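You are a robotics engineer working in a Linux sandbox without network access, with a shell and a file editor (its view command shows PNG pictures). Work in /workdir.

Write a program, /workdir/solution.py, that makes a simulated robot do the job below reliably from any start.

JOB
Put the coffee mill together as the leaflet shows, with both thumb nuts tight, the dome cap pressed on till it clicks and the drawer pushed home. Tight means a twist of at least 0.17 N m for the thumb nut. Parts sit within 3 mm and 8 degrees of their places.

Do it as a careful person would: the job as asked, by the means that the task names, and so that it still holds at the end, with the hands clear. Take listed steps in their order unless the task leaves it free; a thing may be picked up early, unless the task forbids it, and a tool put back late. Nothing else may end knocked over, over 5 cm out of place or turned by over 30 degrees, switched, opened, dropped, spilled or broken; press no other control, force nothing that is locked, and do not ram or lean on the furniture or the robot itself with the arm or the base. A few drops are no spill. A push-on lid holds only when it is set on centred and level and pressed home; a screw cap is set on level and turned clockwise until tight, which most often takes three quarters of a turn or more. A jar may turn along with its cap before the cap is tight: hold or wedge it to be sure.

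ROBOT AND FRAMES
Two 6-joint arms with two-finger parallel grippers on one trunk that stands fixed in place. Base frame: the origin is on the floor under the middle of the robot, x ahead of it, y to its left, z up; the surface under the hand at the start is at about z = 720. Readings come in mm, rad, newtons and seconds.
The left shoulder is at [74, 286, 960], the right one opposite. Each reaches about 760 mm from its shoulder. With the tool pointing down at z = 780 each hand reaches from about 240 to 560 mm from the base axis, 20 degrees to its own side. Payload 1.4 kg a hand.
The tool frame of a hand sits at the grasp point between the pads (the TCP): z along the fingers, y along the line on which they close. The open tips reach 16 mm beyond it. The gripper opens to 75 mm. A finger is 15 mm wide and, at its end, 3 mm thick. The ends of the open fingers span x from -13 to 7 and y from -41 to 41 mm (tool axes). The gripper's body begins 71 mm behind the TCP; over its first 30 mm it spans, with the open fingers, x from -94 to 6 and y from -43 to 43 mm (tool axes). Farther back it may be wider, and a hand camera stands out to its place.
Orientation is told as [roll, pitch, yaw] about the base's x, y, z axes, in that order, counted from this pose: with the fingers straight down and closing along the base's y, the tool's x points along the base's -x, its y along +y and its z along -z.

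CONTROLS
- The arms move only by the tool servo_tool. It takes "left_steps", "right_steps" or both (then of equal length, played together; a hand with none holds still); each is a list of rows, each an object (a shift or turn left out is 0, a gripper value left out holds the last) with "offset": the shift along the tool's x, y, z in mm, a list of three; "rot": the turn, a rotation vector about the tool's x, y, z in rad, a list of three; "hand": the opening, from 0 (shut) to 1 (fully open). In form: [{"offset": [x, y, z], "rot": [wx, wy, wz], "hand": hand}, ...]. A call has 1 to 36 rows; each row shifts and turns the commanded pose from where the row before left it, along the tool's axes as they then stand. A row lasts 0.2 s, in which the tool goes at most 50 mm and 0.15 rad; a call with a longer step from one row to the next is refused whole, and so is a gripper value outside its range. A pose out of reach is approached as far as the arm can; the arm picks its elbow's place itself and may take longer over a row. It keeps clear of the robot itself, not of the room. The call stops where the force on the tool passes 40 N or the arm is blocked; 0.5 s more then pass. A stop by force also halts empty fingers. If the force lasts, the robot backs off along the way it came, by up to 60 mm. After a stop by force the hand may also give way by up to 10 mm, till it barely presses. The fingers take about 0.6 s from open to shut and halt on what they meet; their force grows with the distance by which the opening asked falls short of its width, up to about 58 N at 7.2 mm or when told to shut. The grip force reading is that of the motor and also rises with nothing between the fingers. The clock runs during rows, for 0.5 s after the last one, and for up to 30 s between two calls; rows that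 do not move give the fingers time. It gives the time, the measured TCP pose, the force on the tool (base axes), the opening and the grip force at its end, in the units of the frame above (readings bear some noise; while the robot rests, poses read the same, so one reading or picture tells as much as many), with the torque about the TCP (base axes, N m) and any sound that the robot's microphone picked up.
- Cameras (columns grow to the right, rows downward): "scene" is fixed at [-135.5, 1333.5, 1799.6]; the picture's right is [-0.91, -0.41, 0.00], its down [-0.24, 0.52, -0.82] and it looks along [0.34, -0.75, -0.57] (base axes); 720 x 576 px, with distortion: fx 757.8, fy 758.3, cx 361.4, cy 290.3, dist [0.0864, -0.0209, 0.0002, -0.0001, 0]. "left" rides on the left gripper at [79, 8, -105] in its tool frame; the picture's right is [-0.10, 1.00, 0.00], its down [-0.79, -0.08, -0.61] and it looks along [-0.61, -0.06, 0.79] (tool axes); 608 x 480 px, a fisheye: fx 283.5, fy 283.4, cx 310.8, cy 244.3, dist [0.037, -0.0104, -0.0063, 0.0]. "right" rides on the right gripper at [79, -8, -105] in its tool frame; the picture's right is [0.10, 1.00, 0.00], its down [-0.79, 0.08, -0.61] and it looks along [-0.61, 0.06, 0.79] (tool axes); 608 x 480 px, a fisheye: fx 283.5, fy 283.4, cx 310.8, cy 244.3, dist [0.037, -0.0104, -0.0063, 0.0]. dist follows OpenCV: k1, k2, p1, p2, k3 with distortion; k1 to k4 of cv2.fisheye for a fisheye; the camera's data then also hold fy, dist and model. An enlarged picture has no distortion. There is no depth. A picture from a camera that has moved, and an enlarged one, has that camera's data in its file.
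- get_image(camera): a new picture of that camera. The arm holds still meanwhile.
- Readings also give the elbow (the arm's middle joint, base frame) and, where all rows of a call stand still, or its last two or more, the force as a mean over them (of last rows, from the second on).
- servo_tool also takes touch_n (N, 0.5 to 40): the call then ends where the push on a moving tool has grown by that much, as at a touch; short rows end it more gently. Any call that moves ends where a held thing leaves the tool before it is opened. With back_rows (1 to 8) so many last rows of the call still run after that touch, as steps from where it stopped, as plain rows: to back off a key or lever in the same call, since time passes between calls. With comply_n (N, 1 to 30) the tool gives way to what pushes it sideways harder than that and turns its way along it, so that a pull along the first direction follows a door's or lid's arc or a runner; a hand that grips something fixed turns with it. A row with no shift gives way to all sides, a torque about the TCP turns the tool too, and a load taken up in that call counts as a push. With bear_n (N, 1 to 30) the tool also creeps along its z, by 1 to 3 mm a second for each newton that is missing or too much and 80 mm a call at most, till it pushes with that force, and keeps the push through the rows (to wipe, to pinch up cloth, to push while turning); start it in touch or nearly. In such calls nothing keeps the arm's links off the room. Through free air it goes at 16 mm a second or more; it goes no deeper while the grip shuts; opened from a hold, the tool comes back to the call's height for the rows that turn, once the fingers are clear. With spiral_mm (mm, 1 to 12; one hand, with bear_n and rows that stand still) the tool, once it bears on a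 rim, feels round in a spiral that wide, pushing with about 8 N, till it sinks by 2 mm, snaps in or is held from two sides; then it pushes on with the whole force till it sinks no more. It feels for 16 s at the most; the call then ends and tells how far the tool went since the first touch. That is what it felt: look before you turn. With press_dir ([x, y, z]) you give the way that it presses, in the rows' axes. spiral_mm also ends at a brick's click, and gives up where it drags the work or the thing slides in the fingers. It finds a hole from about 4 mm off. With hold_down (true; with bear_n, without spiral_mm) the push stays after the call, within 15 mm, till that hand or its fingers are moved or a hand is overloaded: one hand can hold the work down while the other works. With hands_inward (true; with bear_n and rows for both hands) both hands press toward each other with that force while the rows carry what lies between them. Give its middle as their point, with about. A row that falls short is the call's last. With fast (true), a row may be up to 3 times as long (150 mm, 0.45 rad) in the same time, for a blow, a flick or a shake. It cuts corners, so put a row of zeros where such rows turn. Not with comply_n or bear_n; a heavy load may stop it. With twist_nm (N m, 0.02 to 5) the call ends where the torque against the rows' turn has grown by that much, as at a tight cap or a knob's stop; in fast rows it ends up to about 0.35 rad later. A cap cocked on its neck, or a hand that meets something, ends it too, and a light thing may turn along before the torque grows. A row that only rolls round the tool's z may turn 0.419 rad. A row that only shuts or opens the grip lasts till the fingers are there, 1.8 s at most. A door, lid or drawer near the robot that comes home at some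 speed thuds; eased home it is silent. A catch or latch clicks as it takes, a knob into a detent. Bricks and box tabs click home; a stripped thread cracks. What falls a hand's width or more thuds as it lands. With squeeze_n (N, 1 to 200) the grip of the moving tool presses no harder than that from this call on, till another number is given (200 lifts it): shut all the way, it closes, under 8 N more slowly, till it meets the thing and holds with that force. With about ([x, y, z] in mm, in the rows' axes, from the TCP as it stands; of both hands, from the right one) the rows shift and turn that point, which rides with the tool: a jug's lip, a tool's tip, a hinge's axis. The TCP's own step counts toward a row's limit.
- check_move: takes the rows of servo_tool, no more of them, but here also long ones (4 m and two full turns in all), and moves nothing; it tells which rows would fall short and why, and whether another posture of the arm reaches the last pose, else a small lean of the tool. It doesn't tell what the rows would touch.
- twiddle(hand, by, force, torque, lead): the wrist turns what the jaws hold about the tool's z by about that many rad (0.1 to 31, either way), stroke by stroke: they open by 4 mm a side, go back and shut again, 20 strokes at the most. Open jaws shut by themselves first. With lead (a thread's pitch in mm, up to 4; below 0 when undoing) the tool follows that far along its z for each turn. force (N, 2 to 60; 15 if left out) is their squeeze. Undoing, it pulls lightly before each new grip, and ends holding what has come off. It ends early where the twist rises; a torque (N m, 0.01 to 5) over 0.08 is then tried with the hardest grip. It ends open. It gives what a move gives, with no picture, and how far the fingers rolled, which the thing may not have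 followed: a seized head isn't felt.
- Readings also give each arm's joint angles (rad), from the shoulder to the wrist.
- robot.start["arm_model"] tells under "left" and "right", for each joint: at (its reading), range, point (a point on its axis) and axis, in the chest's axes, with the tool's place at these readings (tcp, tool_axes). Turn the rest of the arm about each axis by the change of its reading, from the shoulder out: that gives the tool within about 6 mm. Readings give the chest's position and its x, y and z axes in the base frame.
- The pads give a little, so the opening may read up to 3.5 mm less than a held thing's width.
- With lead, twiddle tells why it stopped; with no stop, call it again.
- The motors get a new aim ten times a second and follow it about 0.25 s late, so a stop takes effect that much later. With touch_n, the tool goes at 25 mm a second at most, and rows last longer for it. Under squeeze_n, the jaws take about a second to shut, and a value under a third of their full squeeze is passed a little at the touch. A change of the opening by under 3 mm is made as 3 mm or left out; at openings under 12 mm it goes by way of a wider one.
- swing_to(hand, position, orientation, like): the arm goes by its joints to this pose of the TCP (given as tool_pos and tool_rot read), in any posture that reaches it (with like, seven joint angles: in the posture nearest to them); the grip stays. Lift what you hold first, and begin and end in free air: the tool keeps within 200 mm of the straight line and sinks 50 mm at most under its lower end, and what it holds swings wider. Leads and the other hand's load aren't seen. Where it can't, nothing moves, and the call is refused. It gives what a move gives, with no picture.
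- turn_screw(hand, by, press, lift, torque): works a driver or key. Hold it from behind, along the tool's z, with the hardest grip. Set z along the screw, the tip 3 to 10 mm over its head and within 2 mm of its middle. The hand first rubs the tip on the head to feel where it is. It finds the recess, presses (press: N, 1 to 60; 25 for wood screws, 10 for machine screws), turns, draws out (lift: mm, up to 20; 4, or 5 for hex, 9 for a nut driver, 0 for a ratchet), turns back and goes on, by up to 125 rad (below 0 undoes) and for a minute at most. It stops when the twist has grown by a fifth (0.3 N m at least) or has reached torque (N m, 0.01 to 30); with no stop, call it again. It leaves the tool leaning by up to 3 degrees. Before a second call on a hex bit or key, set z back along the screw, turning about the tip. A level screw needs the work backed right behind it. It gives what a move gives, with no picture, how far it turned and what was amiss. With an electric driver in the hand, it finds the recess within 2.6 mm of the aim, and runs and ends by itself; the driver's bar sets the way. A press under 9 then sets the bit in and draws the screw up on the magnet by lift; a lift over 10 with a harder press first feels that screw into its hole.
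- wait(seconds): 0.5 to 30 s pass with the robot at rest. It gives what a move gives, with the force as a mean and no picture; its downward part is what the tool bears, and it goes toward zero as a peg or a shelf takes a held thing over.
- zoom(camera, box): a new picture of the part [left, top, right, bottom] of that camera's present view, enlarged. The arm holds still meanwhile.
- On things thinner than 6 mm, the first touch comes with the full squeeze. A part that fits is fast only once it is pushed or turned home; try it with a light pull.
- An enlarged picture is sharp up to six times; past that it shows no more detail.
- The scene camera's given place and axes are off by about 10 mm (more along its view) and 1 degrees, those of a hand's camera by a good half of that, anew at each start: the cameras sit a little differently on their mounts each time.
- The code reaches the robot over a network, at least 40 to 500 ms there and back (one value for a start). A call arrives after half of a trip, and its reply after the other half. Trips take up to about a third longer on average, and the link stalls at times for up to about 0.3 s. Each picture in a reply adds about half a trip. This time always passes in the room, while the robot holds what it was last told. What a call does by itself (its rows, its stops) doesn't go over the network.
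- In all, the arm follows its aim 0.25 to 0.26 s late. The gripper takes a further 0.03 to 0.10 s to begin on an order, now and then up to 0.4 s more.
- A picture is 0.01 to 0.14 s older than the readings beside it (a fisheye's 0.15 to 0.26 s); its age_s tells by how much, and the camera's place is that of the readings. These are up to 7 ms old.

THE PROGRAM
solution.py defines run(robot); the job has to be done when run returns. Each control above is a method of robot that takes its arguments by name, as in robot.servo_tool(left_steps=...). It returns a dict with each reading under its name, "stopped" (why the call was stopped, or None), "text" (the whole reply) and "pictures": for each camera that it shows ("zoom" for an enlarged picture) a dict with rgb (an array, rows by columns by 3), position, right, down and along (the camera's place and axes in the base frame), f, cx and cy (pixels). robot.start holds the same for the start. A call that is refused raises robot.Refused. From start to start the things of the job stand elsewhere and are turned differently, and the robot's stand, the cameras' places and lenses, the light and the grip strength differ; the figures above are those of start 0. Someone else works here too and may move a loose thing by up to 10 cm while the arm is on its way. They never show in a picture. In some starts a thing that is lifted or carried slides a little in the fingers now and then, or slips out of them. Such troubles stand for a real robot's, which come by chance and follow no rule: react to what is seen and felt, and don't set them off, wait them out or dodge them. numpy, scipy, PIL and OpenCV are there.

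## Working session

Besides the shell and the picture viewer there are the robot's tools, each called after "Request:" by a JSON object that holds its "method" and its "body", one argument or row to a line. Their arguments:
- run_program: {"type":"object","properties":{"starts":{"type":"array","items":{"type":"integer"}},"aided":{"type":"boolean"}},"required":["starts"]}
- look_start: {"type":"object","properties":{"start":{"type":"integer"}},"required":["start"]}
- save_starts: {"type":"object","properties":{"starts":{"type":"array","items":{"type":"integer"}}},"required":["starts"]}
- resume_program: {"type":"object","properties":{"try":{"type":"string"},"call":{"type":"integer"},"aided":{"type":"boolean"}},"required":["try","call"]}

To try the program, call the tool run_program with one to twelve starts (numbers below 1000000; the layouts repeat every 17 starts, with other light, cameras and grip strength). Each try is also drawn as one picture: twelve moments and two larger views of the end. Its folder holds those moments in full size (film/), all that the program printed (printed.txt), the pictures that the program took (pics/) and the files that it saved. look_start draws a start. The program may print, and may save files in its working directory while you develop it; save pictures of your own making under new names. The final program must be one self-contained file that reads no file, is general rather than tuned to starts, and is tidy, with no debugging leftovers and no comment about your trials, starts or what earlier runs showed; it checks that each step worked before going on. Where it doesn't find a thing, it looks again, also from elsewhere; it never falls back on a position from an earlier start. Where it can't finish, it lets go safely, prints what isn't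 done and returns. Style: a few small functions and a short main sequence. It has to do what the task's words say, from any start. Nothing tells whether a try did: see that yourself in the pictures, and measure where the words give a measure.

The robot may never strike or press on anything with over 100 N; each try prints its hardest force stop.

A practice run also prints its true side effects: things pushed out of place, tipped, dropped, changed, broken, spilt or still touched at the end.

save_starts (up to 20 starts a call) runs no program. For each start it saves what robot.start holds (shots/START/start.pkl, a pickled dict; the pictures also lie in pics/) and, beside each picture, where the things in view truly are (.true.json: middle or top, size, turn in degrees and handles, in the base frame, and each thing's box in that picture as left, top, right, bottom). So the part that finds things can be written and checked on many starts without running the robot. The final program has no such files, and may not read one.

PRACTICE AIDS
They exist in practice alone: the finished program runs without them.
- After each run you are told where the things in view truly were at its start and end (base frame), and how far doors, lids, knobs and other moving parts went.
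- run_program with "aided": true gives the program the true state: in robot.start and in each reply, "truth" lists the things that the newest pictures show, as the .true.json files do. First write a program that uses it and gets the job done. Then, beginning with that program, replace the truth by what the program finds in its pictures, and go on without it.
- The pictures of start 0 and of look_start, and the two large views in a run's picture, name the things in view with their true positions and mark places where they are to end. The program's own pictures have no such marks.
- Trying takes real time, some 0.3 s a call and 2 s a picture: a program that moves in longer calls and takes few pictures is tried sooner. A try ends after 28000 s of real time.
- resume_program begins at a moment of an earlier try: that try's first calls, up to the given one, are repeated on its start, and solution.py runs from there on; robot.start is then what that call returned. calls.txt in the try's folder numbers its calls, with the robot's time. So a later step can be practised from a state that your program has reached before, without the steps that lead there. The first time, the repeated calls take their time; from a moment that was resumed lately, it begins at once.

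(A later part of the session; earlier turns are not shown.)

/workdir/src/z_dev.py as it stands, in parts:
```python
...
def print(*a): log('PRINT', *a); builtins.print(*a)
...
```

```bash
cd /workdir && for s in 7 2; do echo == $s; awk '/^stroke/{p=1} p{print} /CHECKPOINT [56]nut/{p=0}' runs/028_start$s/log.txt | grep -v '^ d' | cut -c1-200 | awk 'NR<14 || NR>64' | head -75; done
```

```text
== 7
stroke right tilt 29.99 -15.0 65.0
   h [-1.  -1.1  6.8 -0.3  0.1  0. ]
   h [-0.8 -1.1  6.7 -0.3  0.  -0. ]
0 [-0.2  1.   0.4] gap 23.6 off [-0.9  1.4 -1.2  0.   0.2  0.7] M 0.08 F [-7.5 -3.8  0.7] grip 29.6
1 [1.3 1.6 1.9] gap 23.9 off [ 0.2  1.9  1.2  0.  -0.1  0.6] M 0.08 F [-10.9  -5.3   1.4] grip 34.1
2 [0.1 1.4 2.3] gap 22.3 off [-0.2  1.4  2.3  0.4  0.1  0.5] M 0.1 F [-6.8 -3.2  1.5] grip 17.6
3 [1.5 0.5 0.7] gap 22.6 off [ 0.7  1.9 -0.   0.6 -0.2  0.4] M 0.08 F [-6.6 -4.1  0.6] grip 20.0
4 [0.7 0.5 0.9] gap 23.6 off [-1.1  2.9  0.7  0.2  0.2  0.8] M 0.12 F [-10.3  -5.9   1.9] grip 29.3
5 [-0.4  0.9  0.5] gap 23.9 off [-0.2  1.1  0.9  0.2  0.   0.9] M 0.05 F [3.3 1.7 3.6] grip 33.7
   h [ 0.2 -0.5  4.3 -0.4  0.3 -0. ]
6 [ 1.2  0.3 -0.2] gap 22.6 off [-1.5  2.7 -1.5  0.7  0.6  0.3] M 0.09 F [-10.   -5.3  -0.1] grip 20.5
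7 [0.  1.  0.5] gap 22.6 off [-0.8  1.3 -0.9  0.6  0.3  1. ] M 0.12 F [-6.9 -3.8 -0.8] grip 21.2
8 [-0.3  0.2  0.9] gap 23.6 off [-0.6  1.6 -0.1  0.3  0.4  0.9] M 0.06 F [-5.  -2.1 -0.6] grip 29.1
3 [ 0.5 -0.5  1.2] gap 22.6 off [ 2.1  2.8 -0.2  0.  -0.2  0.8] M 0.06 F [ 3.4 -2.3  2.2] grip 19.8
4 [1.5 1.  0.8] gap 22.6 off [ 0.   1.6 -1.1  0.1 -0.2  0.7] M 0.06 F [-3.2  2.8  0.3] grip 18.8
5 [-0.9  1.5 -0.4] gap 22.6 off [ 1.5  0.4 -0.   0.  -0.2  0.5] M 0.05 F [ 7.7 -4.9  2.3] grip 19.5
   h [-0.  -0.9  3.  -0.7  0.4  0. ]
6 [-0.9 -0.1 -1.8] gap 22.6 off [ 2.4  1.6 -1.9 -0.4 -0.1  0.9] M 0.08 F [ 9.6 -5.4  1.9] grip 18.8
7 [-0.6  0.4  0.1] gap 22.6 off [ 1.3  0.3 -0.3 -0.3  0.1  0.8] M 0.08 F [ 3.2 -2.2  2.5] grip 19.6
8 [-1.2 -0.7  0.7] gap 22.6 off [ 0.7  1.1 -0.6 -0.   0.4  0.5] M 0.09 F [-8.2  7.  -0.3] grip 20.0
9 [ 0.5 -0.9 -0.3] gap 23.2 off [-0.9 -0.5 -1.  -0.2  0.3  1.8] M 0.23 F [-1.3  1.2  0.6] grip 26.0
   #574 left servo_tool F[-0.9  1.6  0.3] M[-0.49, -0.47, 0.07] gap 18.3 :: stopped in row 24 (left hand): the held thing left the tool; the commanded pose is now the measured one
10 [-0.1 -0.8  0.3] gap 18.3 off [  3.1 -10.2   1.5  -3.2   0.4  70.6] M 0.07 F [-0.9  1.6  0.3] grip 40.1
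   h [ 0.2 -0.6  0.6 -0.7  0.1 -0. ]
   #585 left servo_tool F[-0.2  1.3  0. ] M[0.01, -0.05, 0.01] gap 20.8 :: stopped in row 13 (left hand): the held thing left the tool; the commanded pose is now the measured one
11 [-2.5  2.5 -4.9] gap 20.8 off [ 12.7  -1.8  -3.   -5.2  -1.  150.3] M 0.01 F [-0.2  1.3  0. ] grip 0.2
   h [ 0.2 -0.8  0.6 -0.6  0.4  0. ]
   #595 left servo_tool F[ 0.3 -0.5 -0.5] M[-0.03, -0.02, 0.06] gap 21.4 :: stopped in row 16 (left hand): the held thing left the tool; the commanded pose is now the measured one
12 [-0.7  0.4 -0.4] gap 21.4 off [ 17.2   0.3  -2.7  -5.6   0.5 136.6] M 0.06 F [ 0.3 -0.5 -0.5] grip 0.0
   h [ 0.2 -0.8  0.8 -0.7  0.4 -0. ]
   #606 left servo_tool F[-1.6  0.7  0.9] M[-0.08, -0.06, -0.01] gap 20.8 :: stopped in row 19 (left hand): the held thing left the tool; the commanded pose is now the measured one
13 [-0.8 -0.9  0.6] gap 20.8 off [ 10.3  -9.2   1.   -4.8  -1.  103.8] M -0.01 F [-1.6  0.7  0.9] grip 0.1
   h [ 0.1 -0.8  0.8 -0.7  0.5 -0. ]
   #616 left servo_tool F[-0.1 -0.7 -0.2] M[0.0, 0.0, -0.01] gap 20.1 :: stopped in row 18 (left hand): the held thing left the tool; the commanded pose is now the measured one
14 [ 1.4 -0.2 -0.3] gap 20.1 off [ 10.8  -7.6   3.6  -5.1  -0.3 111.7] M -0.01 F [-0.1 -0.7 -0.2] grip 0.1
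   h [ 0.3 -1.   0.8 -0.9  0.5  0. ]
   #626 left servo_tool F[ 0.5 -0.3 -0.3] M[-0.07, 0.0, -0.02] gap 22.9 :: stopped in row 19 (left hand): the held thing left the tool; the commanded pose is now the measured one
15 [ 0.7 -0.8  1.6] gap 22.9 off [  0.5  -1.3  -0.8  -1.5  -0.7 103.8] M -0.02 F [ 0.5 -0.3 -0.3] grip 24.1
   h [ 0.1 -0.9  0.8 -0.9  0.6 -0. ]
   #636 left servo_tool F[-0.6 -0.8 -0.4] M[-0.01, -0.03, 0.0] gap 20.5 :: stopped in row 14 (left hand): the held thing left the tool; the commanded pose is now the measured one
16 [ 0.6  0.4 -1.9] gap 20.5 off [ 14.9  -1.2  -1.1  -5.3  -2.3 146.6] M 0.0 F [-0.6 -0.8 -0.4] grip 0.0
   h [ 0.8 -1.3  0.6 -0.9  0.5  0. ]
   #646 left servo_tool F[-0.5  0.   0.2] M[0.01, -0.06, -0.03] gap 21.7 :: stopped in row 14 (left hand): the held thing left the tool; the commanded pose is now the measured one
17 [-0.3 -0.1 -3.4] gap 21.7 off [ 15.   -1.6   0.   -5.1  -2.8 146.2] M -0.03 F [-0.5  0.   0.2] grip 0.0
   h [ 1.8 -1.9  3.2 -1.   0.4  0. ]
   #655 left servo_tool F[ 0.7 -0.4 -0.2] M[-0.06, -0.03, -0.01] gap 20.1 :: stopped in row 19 (left hand): the held thing left the tool; the commanded pose is now the measured one
18 [-0.3  0.3 -1.4] gap 20.1 off [  8.9  -9.4   1.5  -4.7  -0.2 103.8] M -0.01 F [ 0.7 -0.4 -0.2] grip 0.0
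   h [ 0.1 -1.2  1.  -0.8  0.6  0. ]
   #666 left servo_tool F[-9.2  5.7  0.2] M[-0.07, -0.07, -0.03] gap 21.4 :: stopped in row 19 (left hand): the held thing left the tool; the commanded pose is now the measured one
19 [-1.   0.4 -1.8] gap 21.4 off [  7.9  -8.5   0.   -4.2  -0.1 107.7] M -0.03 F [-9.2  5.7  0.2] grip 0.0
   h [-0.2 -1.1  0.7 -1.   0.7 -0. ]
   #677 left servo_tool F[ 6.4 -3.4 -0.5] M[0.05, -0.02, -0.01] gap 20.1 :: stopped in row 14 (left hand): the held thing left the tool; the commanded pose is now the measured one
20 [ 1.1 -2.   0.8] gap 20.1 off [ 14.9  -1.2  -1.5  -5.8  -1.6 153.7] M -0.01 F [ 6.4 -3.4 -0.5] grip 3.3
   h [-1.  -0.5 -0.5 -0.7  0.8 -0. ]
   #688 left servo_tool F[-2.6  0.1 -0.9] M[0.02, -0.13, 0.03] gap 18.3 :: stopped in row 20 (left hand): the held thing left the tool; the commanded pose is now the measured one
21 [-0.1 -0.7 -1.6] gap 18.3 off [  8.1  -9.5   1.3  -4.   -0.7 101.9] M 0.03 F [-2.6  0.1 -0.9] grip 0.3
   h [-0.1 -1.2  1.1 -0.9  0.7  0. ]
   #698 left servo_tool F[-0.8  0.4  0.7] M[-0.05, -0.11, -0.02] gap 18.9 :: stopped in row 19 (left hand): the held thing left the tool; the commanded pose is now the measured one
22 [-0.5 -1.  -0.5] gap 18.9 off [  9.2  -7.7  -0.3  -4.3  -0.2 108. ] M -0.02 F [-0.8  0.4  0.7] grip 3.9
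   h [ 0.1 -1.1  1.  -0.9  0.8  0. ]
   #708 left servo_tool F[-8.7  4.9 -1.4] M[-0.07, -0.07, -0.05] gap 21.4 :: stopped in row 14 (left hand): the held thing left the tool; the commanded pose is now the measured one
23 [-0.5 -0.3 -0.5] gap 21.4 off [ 10.5  -1.5   0.1  -4.4  -1.6 147.8] M -0.05 F [-8.7  4.9 -1.4] grip 0.0
   h [ 0.  -1.1  1.1 -0.7  0.8 -0. ]
   #719 left servo_tool F[ 2.7 -1.3 -0.5] M[-0.09, -0.07, -0.06] gap 21.1 :: stopped in row 20 (left hand): the held thing left the tool; the commanded pose is now the measured one
24 [-0.4 -0.3 -0.3] gap 21.1 off [  8.  -12.    1.1  -4.9  -0.3  98.2] M -0.06 F [ 2.7 -1.3 -0.5] grip 0.0
   h [ 0.  -1.1  1.  -0.8  0.8 -0. ]
   #728 left servo_tool F[-0.5  0.6  0.1] M[-0.09, -0.08, -0.01] gap 19.2 :: stopped in row 19 (left hand): the held thing left the tool; the commanded pose is now the measured one
25 [-0.   0.4  0.9] gap 19.2 off [  9.3 -10.7   0.4  -4.6  -0.6 104.2] M -0.01 F [-0.5  0.6  0.1] grip 0.2
   h [-0.2 -1.2  1.1 -0.7  0.8 -0. ]
   #736 left servo_tool F[-0.1 -0.1 -1. ] M[-0.02, 0.09, -0.03] gap 23.2 :: stopped in row 14 (left hand): the held thing left the tool; the commanded pose is now the measured one
26 [0.5 0.6 1.2] gap 23.2 off [  1.3  -2.3   0.4  -2.2  -1.3 145.5] M -0.03 F [-0.1 -0.1 -1. ] grip 23.5
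   h [ 0.  -1.2  1.2 -0.7  0.7 -0. ]
   #746 left servo_tool F[-1.9  0.   0.2] M[-0.06, -0.11, 0.01] gap 20.1 :: stopped in row 21 (left hand): the held thing left the tool; the commanded pose is now the measured one
27 [-0.8  1.4 -1.4] gap 20.1 off [18.4 -4.9 -0.2 -5.5 -3.  94.4] M 0.01 F [-1.9  0.   0.2] grip 0.1
   h [ 0.1 -1.   0.8 -0.5  0.9  0. ]
== 2
stroke right tilt 53.99 35.0 85.01
   h [-0.1 -0.9  5.4  0.4  0.1  0. ]
   h [-0.  -0.6  5.4  0.8 -0.3  0. ]
0 [-0.4  0.  -1.6] gap 23.9 off [-0.8  0.8 -3.1  0.2  0.1  1.2] M 0.08 F [3.6 1.7 1.3] grip 24.7
1 [ 0.2 -0.5 -1.3] gap 23.9 off [-1.1 -0.4 -1.2  0.2  0.5  1.1] M 0.12 F [-4.  -3.2  4.6] grip 25.0
2 [ 0.8 -0.7  0.8] gap 23.9 off [-1.2  1.4  0.5  0.7  0.8  1.1] M 0.1 F [-4.8 -1.9  3.8] grip 20.2
3 [0.6 0.9 1.2] gap 23.6 off [-0.6  1.7 -0.9  0.6  0.3  1. ] M 0.07 F [-0.5 -0.8  3.8] grip 18.9
4 [-0.  -0.7 -0.2] gap 22.4 off [-2.   1.3  0.8  0.7  0.6  1.2] M 0.12 F [2.1 1.5 3.5] grip 12.3
5 [1.1 0.1 0.1] gap 22.4 off [-1.4  1.8  0.9  0.6  0.1  0.9] M 0.11 F [1.9 0.4 3.3] grip 14.7
   h [-0.3  0.7  4.3 -0.   0.3  0. ]
6 [0.  0.5 1.3] gap 22.8 off [-1.4 -1.1 -0.6  0.3  0.9  0.9] M 0.1 F [ 0.8 -0.5  5.1] grip 12.9
7 [-0.9 -1.   1.7] gap 22.4 off [-1.4  0.5  2.   0.4  0.7  0.6] M 0.09 F [0.2 0.1 4.2] grip 14.0
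8 [ 0.2 -0.9  0.5] gap 22.4 off [-0.6  0.7  0.9  0.2  0.5  1.1] M 0.08 F [-1.5 -0.9  3.5] grip 14.7
   final 200 23.9 51.1 -0.04
      2.01 [ 0.1  1.6  1.3  0.5 -0.3 -0.7] 0.14
      4.01 [ 0.1  1.6  1.4  0.6 -0.4 -2.2] 0.16
      6.02 [-0.   1.8  1.5  0.8 -0.6 -4. ] 0.19
      8.02 [-0.   2.1  1.2  0.5 -0.6 -6. ] 0.15
      10.03 [ 0.   2.3  1.5  0.8 -0.7 -8.2] 0.14
      12.03 [  0.1   2.4   1.4   0.3  -0.4 -10.2] 0.1
   h [-0.4 -0.8 -0.4  0.4 -0.  -0. ]
CHECKPOINT 5nut 542 pics 132 t 850.6 cpu 111.08
stroke left tilt 5.99 -140.01 95.01
   h [ 0.1 -0.   7.7  0.1  0.5 -0. ]
   h [-0.3 -0.1  6.5 -0.1  0.4 -0. ]
0 [0.7 0.8 1.2] gap 23.9 off [1.4 1.3 0.2 0.9 0.1 0.1] M 0.07 F [ 2.1 -1.   1.8] grip 24.7
1 [-0.3  0.8 -0.1] gap 21.3 off [ 24.1 -13.6   6.   -2.9  -5.5  -0.9] M 0.05 F [1.3 0.  0.2] grip 0.1
2 [-1.6  0.8  0.1] gap 19.8 off [ 24.4 -14.7   6.9  -3.2  -5.6  -0.4] M 0.03 F [ 2.4 -1.6  1.3] grip 0.0
   h [-0.8 -0.3  6.   1.   0.1  0. ]
3 [-0.3 10.3 13.5] gap 20.9 off [ 2.4 13.5  8.9  0.7 -0.2 -4.5] M 0.04 F [ 6.5 -3.8  0.3] grip 0.3
   h [-0.1  0.5  5.5  1.  -0.2 -0. ]
4 [ 1.1 11.3 19. ] gap 20.5 off [ 5.5  9.1  7.9 -0.5 -0.6 -4.5] M 0.04 F [ 2.6 -0.4  2.5] grip 0.0
   h [-0.4 -0.7  6.3  0.6 -0.2  0. ]
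5 [ 1.8 12.9  4.5] gap 20.5 off [-1.5  1.6  8.8 -1.2 -0.1 -3. ] M 0.04 F [ 4.  -3.2  3. ] grip 0.3
   h [-0.8 -0.6  6.6  0.5  0.  -0. ]
6 [0.1 7.7 5.3] gap 22.4 off [-2.4 -1.8  4.9 -1.3  0.3 -3.3] M 0.04 F [ 4.6 -3.5  2.3] grip 9.7
7 [-0.4  4.9  5.9] gap 22.4 off [-1.7 -0.3  4.8 -1.   0.2 -3.2] M 0.03 F [ 0.1 -1.1 -0.5] grip 14.4
8 [1.1 3.9 4.4] gap 22.4 off [-1.3 -0.4  3.  -0.7  0.2 -3.3] M 0.05 F [-0.7  0.7  1.9] grip 12.6
9 [1.3 3.5 2. ] gap 22.4 off [ 0.5  0.7  1.8 -0.6  0.3 -3.1] M 0.05 F [ 2.3 -2.3  2.1] grip 16.6
10 [0.6 2.7 1.8] gap 22.4 off [ 0.4  1.2  1.9 -0.2  0.3 -3.3] M 0.07 F [-5.1  3.2  0. ] grip 16.7
11 [1.8 3.1 1.7] gap 22.4 off [ 0.2  0.5  0.5 -0.8  0.5 -3.1] M 0.07 F [ 3.6 -2.1  1.6] grip 16.0
   h [-0.3 -1.   1.9 -0.   0.2 -0. ]
12 [1.3 2.3 0.8] gap 22.8 off [ 0.2 -0.5  0.4 -0.3  0.2 -3.4] M 0.01 F [-5.2  3.   0.6] grip 13.1
13 [2.7 1.9 0. ] gap 22.4 off [ 4.6  0.3 -1.5 -0.8 -0.  -3.5] M 0.03 F [-5.4  3.2 -0.4] grip 16.5
14 [2.3 5.3 0. ] gap 22.4 off [ 3.3 -2.6  0.1 -1.4 -0.6 -3.7] M 0.05 F [ 8.8 -4.8 -0.4] grip 13.3
   #645 left servo_tool F[ 0.5 -1.2  0.8] M[0.02, -0.01, 0.09] gap 20.1 :: stopped in row 19 (left hand): the held thing left the tool; the commanded pose is now the measured one
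15 [2.5 5.1 0.5] gap 20.1 off [ 22.7   2.1   1.5  -5.2   1.6 122.1] M 0.09 F [ 0.5 -1.2  0.8] grip 1.9
   h [-0.7 -1.1  0.8  0.   0.3 -0. ]
   #659 left servo_tool F[ 6.6 -3.3 -0.2] M[0.01, 0.0, -0.04] gap 19.0 :: stopped in row 14 (left hand): the held thing left the tool; the commanded pose is now the measured one
16 [ 0.3  1.2 -2.2] gap 19.0 off [ 14.2   2.5  -1.   -4.   -0.1 158. ] M -0.04 F [ 6.6 -3.3 -0.2] grip 0.0
   h [-1.7 -0.2 -0.3  0.8  0.2 -0. ]
17 [-1.1 -0.5 -0.6] gap 23.6 off [ 9.1 -3.9 -1.3 -1.2 -2.2  1.4] M 0.23 F [ 7.1 -3.2  1.2] grip 20.9
PRINT Trying again: the case is not where it was.
PRINT Trying again: the case is not where it was.
PRINT Trying again: the case is not where it was.
PRINT Trying again: the case is not where it was.
PRINT Trying again: the case is not where it was.
PRINT Trying again: the case is not where it was.
PRINT Trying again: the case is not where it was.
PRINT Trying again: the case is not where it was.
PRINT Not done: nut, collar, crank, cap.
END wall 2376.28 calls 699 pics 170 t 1288.6 cpu 146.17
```

```bash
cd /workdir; for s in 0 14 2 3 5 6 7; do echo == $s; grep -v '^ d\|^|' runs/028_start$s/log.txt | grep -B3 -A14 'final 40' | grep -v CHECKPOINT | head -18 | awk '{ if ($0 ~ /^      /) printf "%s:%s  ", $1, $NF; else print "\n" substr($0,1,150) }'; echo; done
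```

```text
== 0

68 [ 0.3 -0.1 -0.5] gap 23.8 off [-0.1 -0.2 -2.1  0.   0.5  1.2] M 0.15 F [-6.1 -3.5  0.6] grip 28.4

69 [ 0.3 -0.   0.8] gap 23.8 off [ 0.5  0.  -0.5 -0.1  0.2  1.4] M 0.14 F [-4.1 -3.2  1.5] grip 28.2

   final 40 23.0 35.2 -0.09
2.01:-0.06  4.01:-0.03  6.02:0.07  8.02:0.13  10.03:0.17  12.03:0.22  
   final 200 23.0 58.1 -0.07
2.01:-0.09  4.01:-0.04  6.02:0.03  8.02:0.16  10.03:0.48  12.03:0.49  
   h [ 0.1  0.  -0.6  0.2  0.3  0. ]

--

== 14

68 [-0.5 -0.2 -1.4] gap 24.0 off [ 1.7  1.5 -0.3  0.6 -0.7  1.7] M 0.16 F [2.6 0.5 2.4] grip 20.7

69 [ 0.5 -0.1 -0.3] gap 24.0 off [ 1.   1.5  0.7  0.7 -0.8  1.6] M 0.15 F [4.6 1.7 1.7] grip 20.7

   final 40 22.1 32.6 0.0
2.01:0.17  4.01:0.29  6.02:0.19  8.02:0.34  10.03:0.34  12.03:0.47  
   final 200 22.7 55.2 -0.08
2.01:-0.05  4.01:0.06  6.02:0.3  8.02:0.2  10.03:0.24  12.03:0.61  
   h [-0.7 -1.6  0.1  0.6 -0.4  0. ]

--

== 2

48 [-0.  -0.6 -0.2] gap 23.9 off [ 3.2  2.  -0.5  0.3 -0.9  1.3] M 0.31 F [7.4 3.3 0.7] grip 19.6

49 [-0.4  0.8 -0.8] gap 23.6 off [ 2.5  1.6 -0.5  0.2 -0.5  1.3] M 0.21 F [ 1.8 -0.7  5.4] grip 20.2

   final 40 23.9 37.6 -0.04
2.01:0.38  
   final 200 23.9 51.1 -0.04
2.01:0.14  4.01:0.16  6.02:0.19  8.02:0.15  10.03:0.14  12.03:0.1  
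   h [-0.4 -0.8 -0.4  0.4 -0.  -0. ]

PLAN nut left cost 1.65 G [ 2.9  5.  19.6] tilt 23.99 w 25 place None

   off [-0.1 -2.   1.2 -0.2 -0.3  0. ]

   off [-0.2 -2.   1.2 -0.4 -0.3 -0.2]

   off [-0.1 -0.6  1.1 -0.2  0.   0. ]

== 3

   h [-1.5 -2.3  1.4 -0.4 -0.6  0. ]

54 [ 0.5 -0.2 -0.8] gap 22.4 off [-0.1  2.8 -1.8  0.1 -0.3  1.6] M 0.29 F [ 6.   1.6 -0.1] grip 19.2

   final 40 24.0 33.4 0.0
2.01:0.14  4.01:0.17  6.02:0.17  8.02:0.06  10.03:0.09  12.03:0.08  
   final 200 23.6 55.8 -0.01
2.01:0.13  4.01:0.22  6.02:0.29  8.02:0.36  10.03:0.23  12.03:0.2  
   h [-1.7 -1.8  1.3 -0.3 -0.7  0. ]

== 5

56 [ 0.1 -0.2  0. ] gap 23.9 off [-1.5  0.7  1.4  0.5  0.1  2.2] M 0.2 F [-0.5 -0.9  4.3] grip 28.2

57 [-0.1 -0.8  0.9] gap 23.9 off [-0.2  1.2  0.8  0.3 -0.4  1.9] M 0.21 F [-1.3 -0.6  1.3] grip 26.8

   final 40 22.9 37.3 -0.07
2.01:-0.06  4.01:-0.01  6.02:0.08  8.02:0.12  10.03:0.22  12.03:0.27  
   final 200 22.9 51.2 -0.11
2.01:-0.06  4.01:0.1  6.02:0.08  8.02:0.11  10.03:0.2  12.03:0.26  
   h [ 0.9 -1.1  1.3 -0.2 -0.6  0. ]

== 6

36 [-0.3 -0.5  1.5] gap 23.9 off [-1.6  0.5  1.6 -0.1  0.4  2.2] M 0.22 F [-5.1 -2.6  1.1] grip 34.8

37 [0.5 0.  1.8] gap 23.9 off [ 0.5  2.1  0.9  0.  -0.1  2.2] M 0.39 F [5.3 3.4 2.5] grip 31.6

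   final 40 23.9 34.7 -0.03
2.01:0.1  4.01:0.15  6.02:0.17  8.02:0.09  10.03:0.16  12.03:-0.01  
   final 200 23.6 58.4 0.0
2.01:0.16  4.01:0.21  6.02:0.27  8.02:0.32  10.03:0.13  12.03:0.09  
   h [-0.1  0.1 -1.4 -0.2 -0.1  0. ]

--

== 7

31 [-0.6  1.2  1. ] gap 23.9 off [-2.1  1.5 -1.3  0.2  0.4  1.9] M 0.19 F [-6.3 -3.4  1.1] grip 31.0

32 [-0.3  1.5  0.5] gap 23.9 off [-1.7  1.  -1.7  0.2  0.7  2.1] M 0.28 F [-10.1  -6.9   0.8] grip 29.7

   final 40 23.9 39.1 -0.02
2.01:0.27  4.01:0.24  6.02:0.28  8.02:0.21  10.03:0.12  12.03:0.13  
   final 200 23.6 50.8 -0.04
2.01:0.17  4.01:0.54  6.02:0.46  8.02:0.31  10.03:0.19  12.03:0.21  
   h [ 0.  -0.1  0.2 -0.5  0.6 -0. ]

--
```

```bash
cd /workdir && python -c "
import pickle
s=pickle.load(open('shots/0/start.pkl','rb'))
for side in ('left','right'):
    m=s['arm_model'][side]
    print({k:(v if k!='joints' else None) for k,v in m.items()} if isinstance(m,dict) else m)
    for j in (m['joints'] if isinstance(m,dict) and 'joints' in m else []): print(j)
print(s['text'][:1500])
"; sed -n '575,582p' runs/028_start2/calls.txt | cut -c1-250
```

```text
{'at': [0.80774, 0.37874, 0.0, 1.34896, 1.40726, 1.57725, 0.80704], 'range': [[-2.58309, 3.01942], [-1.53589, 2.05949], [0.0, 0.0], [0.03491, 3.05433], [-1.53589, 1.53589], [0.03491, 3.10669], [-2.05949, 2.05949]], 'point': [[60.0, 300.0, -40.9], [73.8, 285.5, 0.0], [73.8, 285.5, 0.0], [141.3, 215.0, 245.3], [315.0, 33.3, 266.3], [342.6, 4.4, 192.6], [315.7, 33.0, 157.0]], 'axis': [[0.0, 0.0, -1.0], [0.7227, 0.6911, 0.0], [0.0, 0.0, 0.0], [0.7227, 0.6911, 0.0], [0.7227, 0.6911, 0.0], [0.6911, -0.7227, 0.0067], [-0.0092, 0.0004, 1.0]], 'slides': [False, False, False, False, False, False, False], 'tcp': [272.9, 33.0, 25.6], 'tool_axes': [[-1.0, 0.0006, -0.0092], [0.0006, 1.0,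 -0.0004], [0.0092, -0.0004, -1.0]]}
{'at': [0.24784, 0.18518, 0.0, 1.60117, 1.35211, 1.57551, 0.24801], 'range': [[-2.58309, 3.01942], [-1.53589, 2.05949], [0.0, 0.0], [0.03491, 3.05433], [-1.53589, 1.53589], [0.03491, 3.10669], [-2.05949, 2.05949]], 'point': [[60.0, -300.0, -40.9], [79.4, -295.1, 0.0], [79.4, -295.1, 0.0], [126.5, -283.1, 259.5], [371.0, -221.3, 265.7], [409.5, -211.6, 191.8], [371.4, -221.4, 156.4]], 'axis': [[0.0, 0.0, 1.0], [-0.2452, 0.9695, 0.0], [0.0, 0.0, 0.0], [-0.2452, 0.9695, 0.0], [-0.2452, 0.9695, 0.0], [-0.9695, -0.2452, -0.0032], [0.0043, -0.0039, -1.0]], 'slides': [False, False, False, False, False, False, False], 'tcp': [327.9, -221.9, 25.2], 'tool_axes': [[-1.0, 0.0003, -0.0043], [0.0003, 1.0, -0.0039], [0.0043, -0.0039, -1.0]]}
t: 0.0
left_tool_pos: [272.8, 32.8, 985.5]
left_tool_rot: [0.0, -0.009, 0.0]
left_wrist_force: [-0.1, 0.5, -0.6]
left_wrist_torque: [-0.01, -0.02, -0.01]
left_finger_gap: 75.0
left_finger_force: 0.1
left_joint angles: [0.808, 0.379, 0.0, 1.349, 1.407, 1.578, 0.806]
left_elbow: [141.0, 215.1, 1205.1]
right_tool_pos: [328.0, -221.9, 985.2]
right_tool_rot: [-0.003, -0.003, 0.0]
right_wrist_force: [-0.1, -0.3, 0.5]
right_wrist_torque: [0.0, 0.01, 0.0]
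right_finger_gap: 75.0
right_finger_force: 0.0
right_joint angles: [0.248, 0.185, 0.0, 1.6, 1.353, 1.576, 0.248]
right_elbow: [125.8, -282.9, 1219.2]
chest position: [-0.0, 0.1, 959.9]
chest axes: [[1.0, -0.0002, 0.0], [0.0002, 1.0, 0.0], [0.0, 0.0, 1.0]]
575 906.1 s servo_tool
576 907.2 s servo_tool
577 908.3 s servo_tool
578 908.5 s get_image
579 909.0 s zoom
580 910.1 s servo_tool
581 918.0 s servo_tool
582 918.9 s servo_tool
```

```bash
cd /workdir && grep -rhoi "[^|]*\(short\|reach\|limit\)[^|]*" runs/0[0-2]*/log.txt runs/0[0-2]*/printed.txt 2>/dev/null | sed 's/[-0-9.]\+/N/g' | cut -c1-260 | sort | uniq -c | sort -rn | head -12; grep -n "press\|#[0-9]* .*snap" runs/028_start{0,7,14}/log.txt | cut -c1-210 | tail -24
```

```text
      2    #N left servo_tool F[ N N  N] M[N, N, N] gap N :: stopped in row N (left hand): the force on the tool passed its limit at N N (the readings are from after the stop); the commanded pose is now the measured one
      1 {'stopped': None, 'text': 'right hand would fall short: row N (row N: joint N at its end (N is at the shoulder); short by N mm and N rad; no clear posture reaches the last pose from here)', 'right hand would fall short': 'row N (row N: joint N at its end (N is
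      1  stopped in row N (right hand): the force on the tool passed its limit at N N (the readings are from after the stop); the commanded pose is now the measured one
      1    NEW KEYS {'stopped in row N (right hand)': 'the force on the tool passed its limit at N N (the readings are from after the stop); the commanded pose is now the measured one'}
      1    NEW KEYS {'stopped in row N (left hand)': 'the force on the tool passed its limit at N N (the readings are from after the stop); the commanded pose is now the measured one'}
      1    NEW KEYS {'stopped in row N (left hand)': 'the force on the tool passed its limit at N N (the readings are from after the stop); the commanded pose is now the measured one', 'stops so far': 'N, the hardest at N N'}
      1    #N servo_tool {} F[N   N  N] M[N N   N] gap N :: stopped in row N (left hand): the force on the tool passed its limit at N N (the readings are from after the stop); the commanded pose is now the measured one
      1    #N servo_tool {} F[ N N N] M[N  N   N] gap N :: stopped in row N (left hand): the force on the tool passed its limit at N N (the readings are from after the stop); the commanded pose is now the measured one
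      1    #N servo_tool {} F[ N  N N] M[ N  N N] gap N :: stopped in row N (left hand): the force on the tool passed its limit at N N (the readings are from after the stop); the commanded pose is now the measured one
      1    #N servo_tool {} F[ N  N  N] M[ N  N N] gap N :: stopped in row N (left hand): the force on the tool passed its limit at N N (the readings are from after the stop); the commanded pose is now the measured one
      1    #N left servo_tool F[N N  N] M[N, N, N] gap N :: stopped in row N (left hand): the force on the tool passed its limit at N N (the readings are from after the stop); the commanded pose is now the measured one
runs/028_start0/log.txt:974:   press 5 [-0.7  0.5 -1.1  0.2  0.3  0. ] [5.6 2.9 4.9]
runs/028_start0/log.txt:975:   press 10 [-1.4  1.1 -2.6  0.2  0.1  0. ] [ 5.2  1.7 10.1]
runs/028_start0/log.txt:976:   press 15 [-2.9 -0.1 -4.8  0.   0.5  0. ] [ 2.2  0.4 13.9]
runs/028_start0/log.txt:977:   #1814 right servo_tool F[ 2.1  1.3 19.5] M[0.02, -0.01, 0.02] gap 14.6 :: heard: snap
runs/028_start0/log.txt:978:   press 20 [-5.3 -0.4 -9.1 -0.   1.1  0. ] [ 2.1  1.3 19.5]
runs/028_start0/log.txt:980:   press 25 [ 1.5  3.3 -1.9  1.2 -0.8  0. ] [1.7 1.1 2.1]
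runs/028_start7/log.txt:1069:   press 5 [-0.7  0.2 -0.9 -0.2  0.5  0. ] [0.7 0.4 3.6]
runs/028_start7/log.txt:1070:   press 10 [-0.5 -0.3 -3.2 -0.4  0.3  0. ] [-3.7 -1.5  8. ]
runs/028_start7/log.txt:1071:   #1817 right servo_tool F[-2.1 -1.3 13.6] M[-0.09, 0.12, 0.08] gap 14.9 :: heard: snap
runs/028_start7/log.txt:1072:   press 15 [-0.8  1.4 -5.6 -0.4  0.3  0. ] [-2.1 -1.3 13.6]
runs/028_start7/log.txt:1073:   press 20 [-1.9  0.9 -8.  -0.5  0.1 -0. ] [-3.3 -1.  18.3]
runs/028_start7/log.txt:1074:   press 25 [ -2.9  -1.1 -12.5  -0.6   0.7  -0. ] [-6.1 -1.5 22.8]
runs/028_start7/log.txt:1076:   press 30 [ 2.3  2.7 -2.2  0.3 -1.3  0. ] [-2.7 -1.8  2.1]
runs/028_start14/log.txt:677:   press 5 [ 0.7  0.3 -0.2 -0.2  0.2 -0. ] [0.3 0.  1.1]
runs/028_start14/log.txt:678:   press 10 [-1.5  0.3 -2.9 -0.4  0.5 -0. ] [-4.1 -1.8  7.3]
runs/028_start14/log.txt:680:   press 15 [ 4.8  2.5  3.4  1.1 -1.3  0. ] [0.  0.8 0.3]
```

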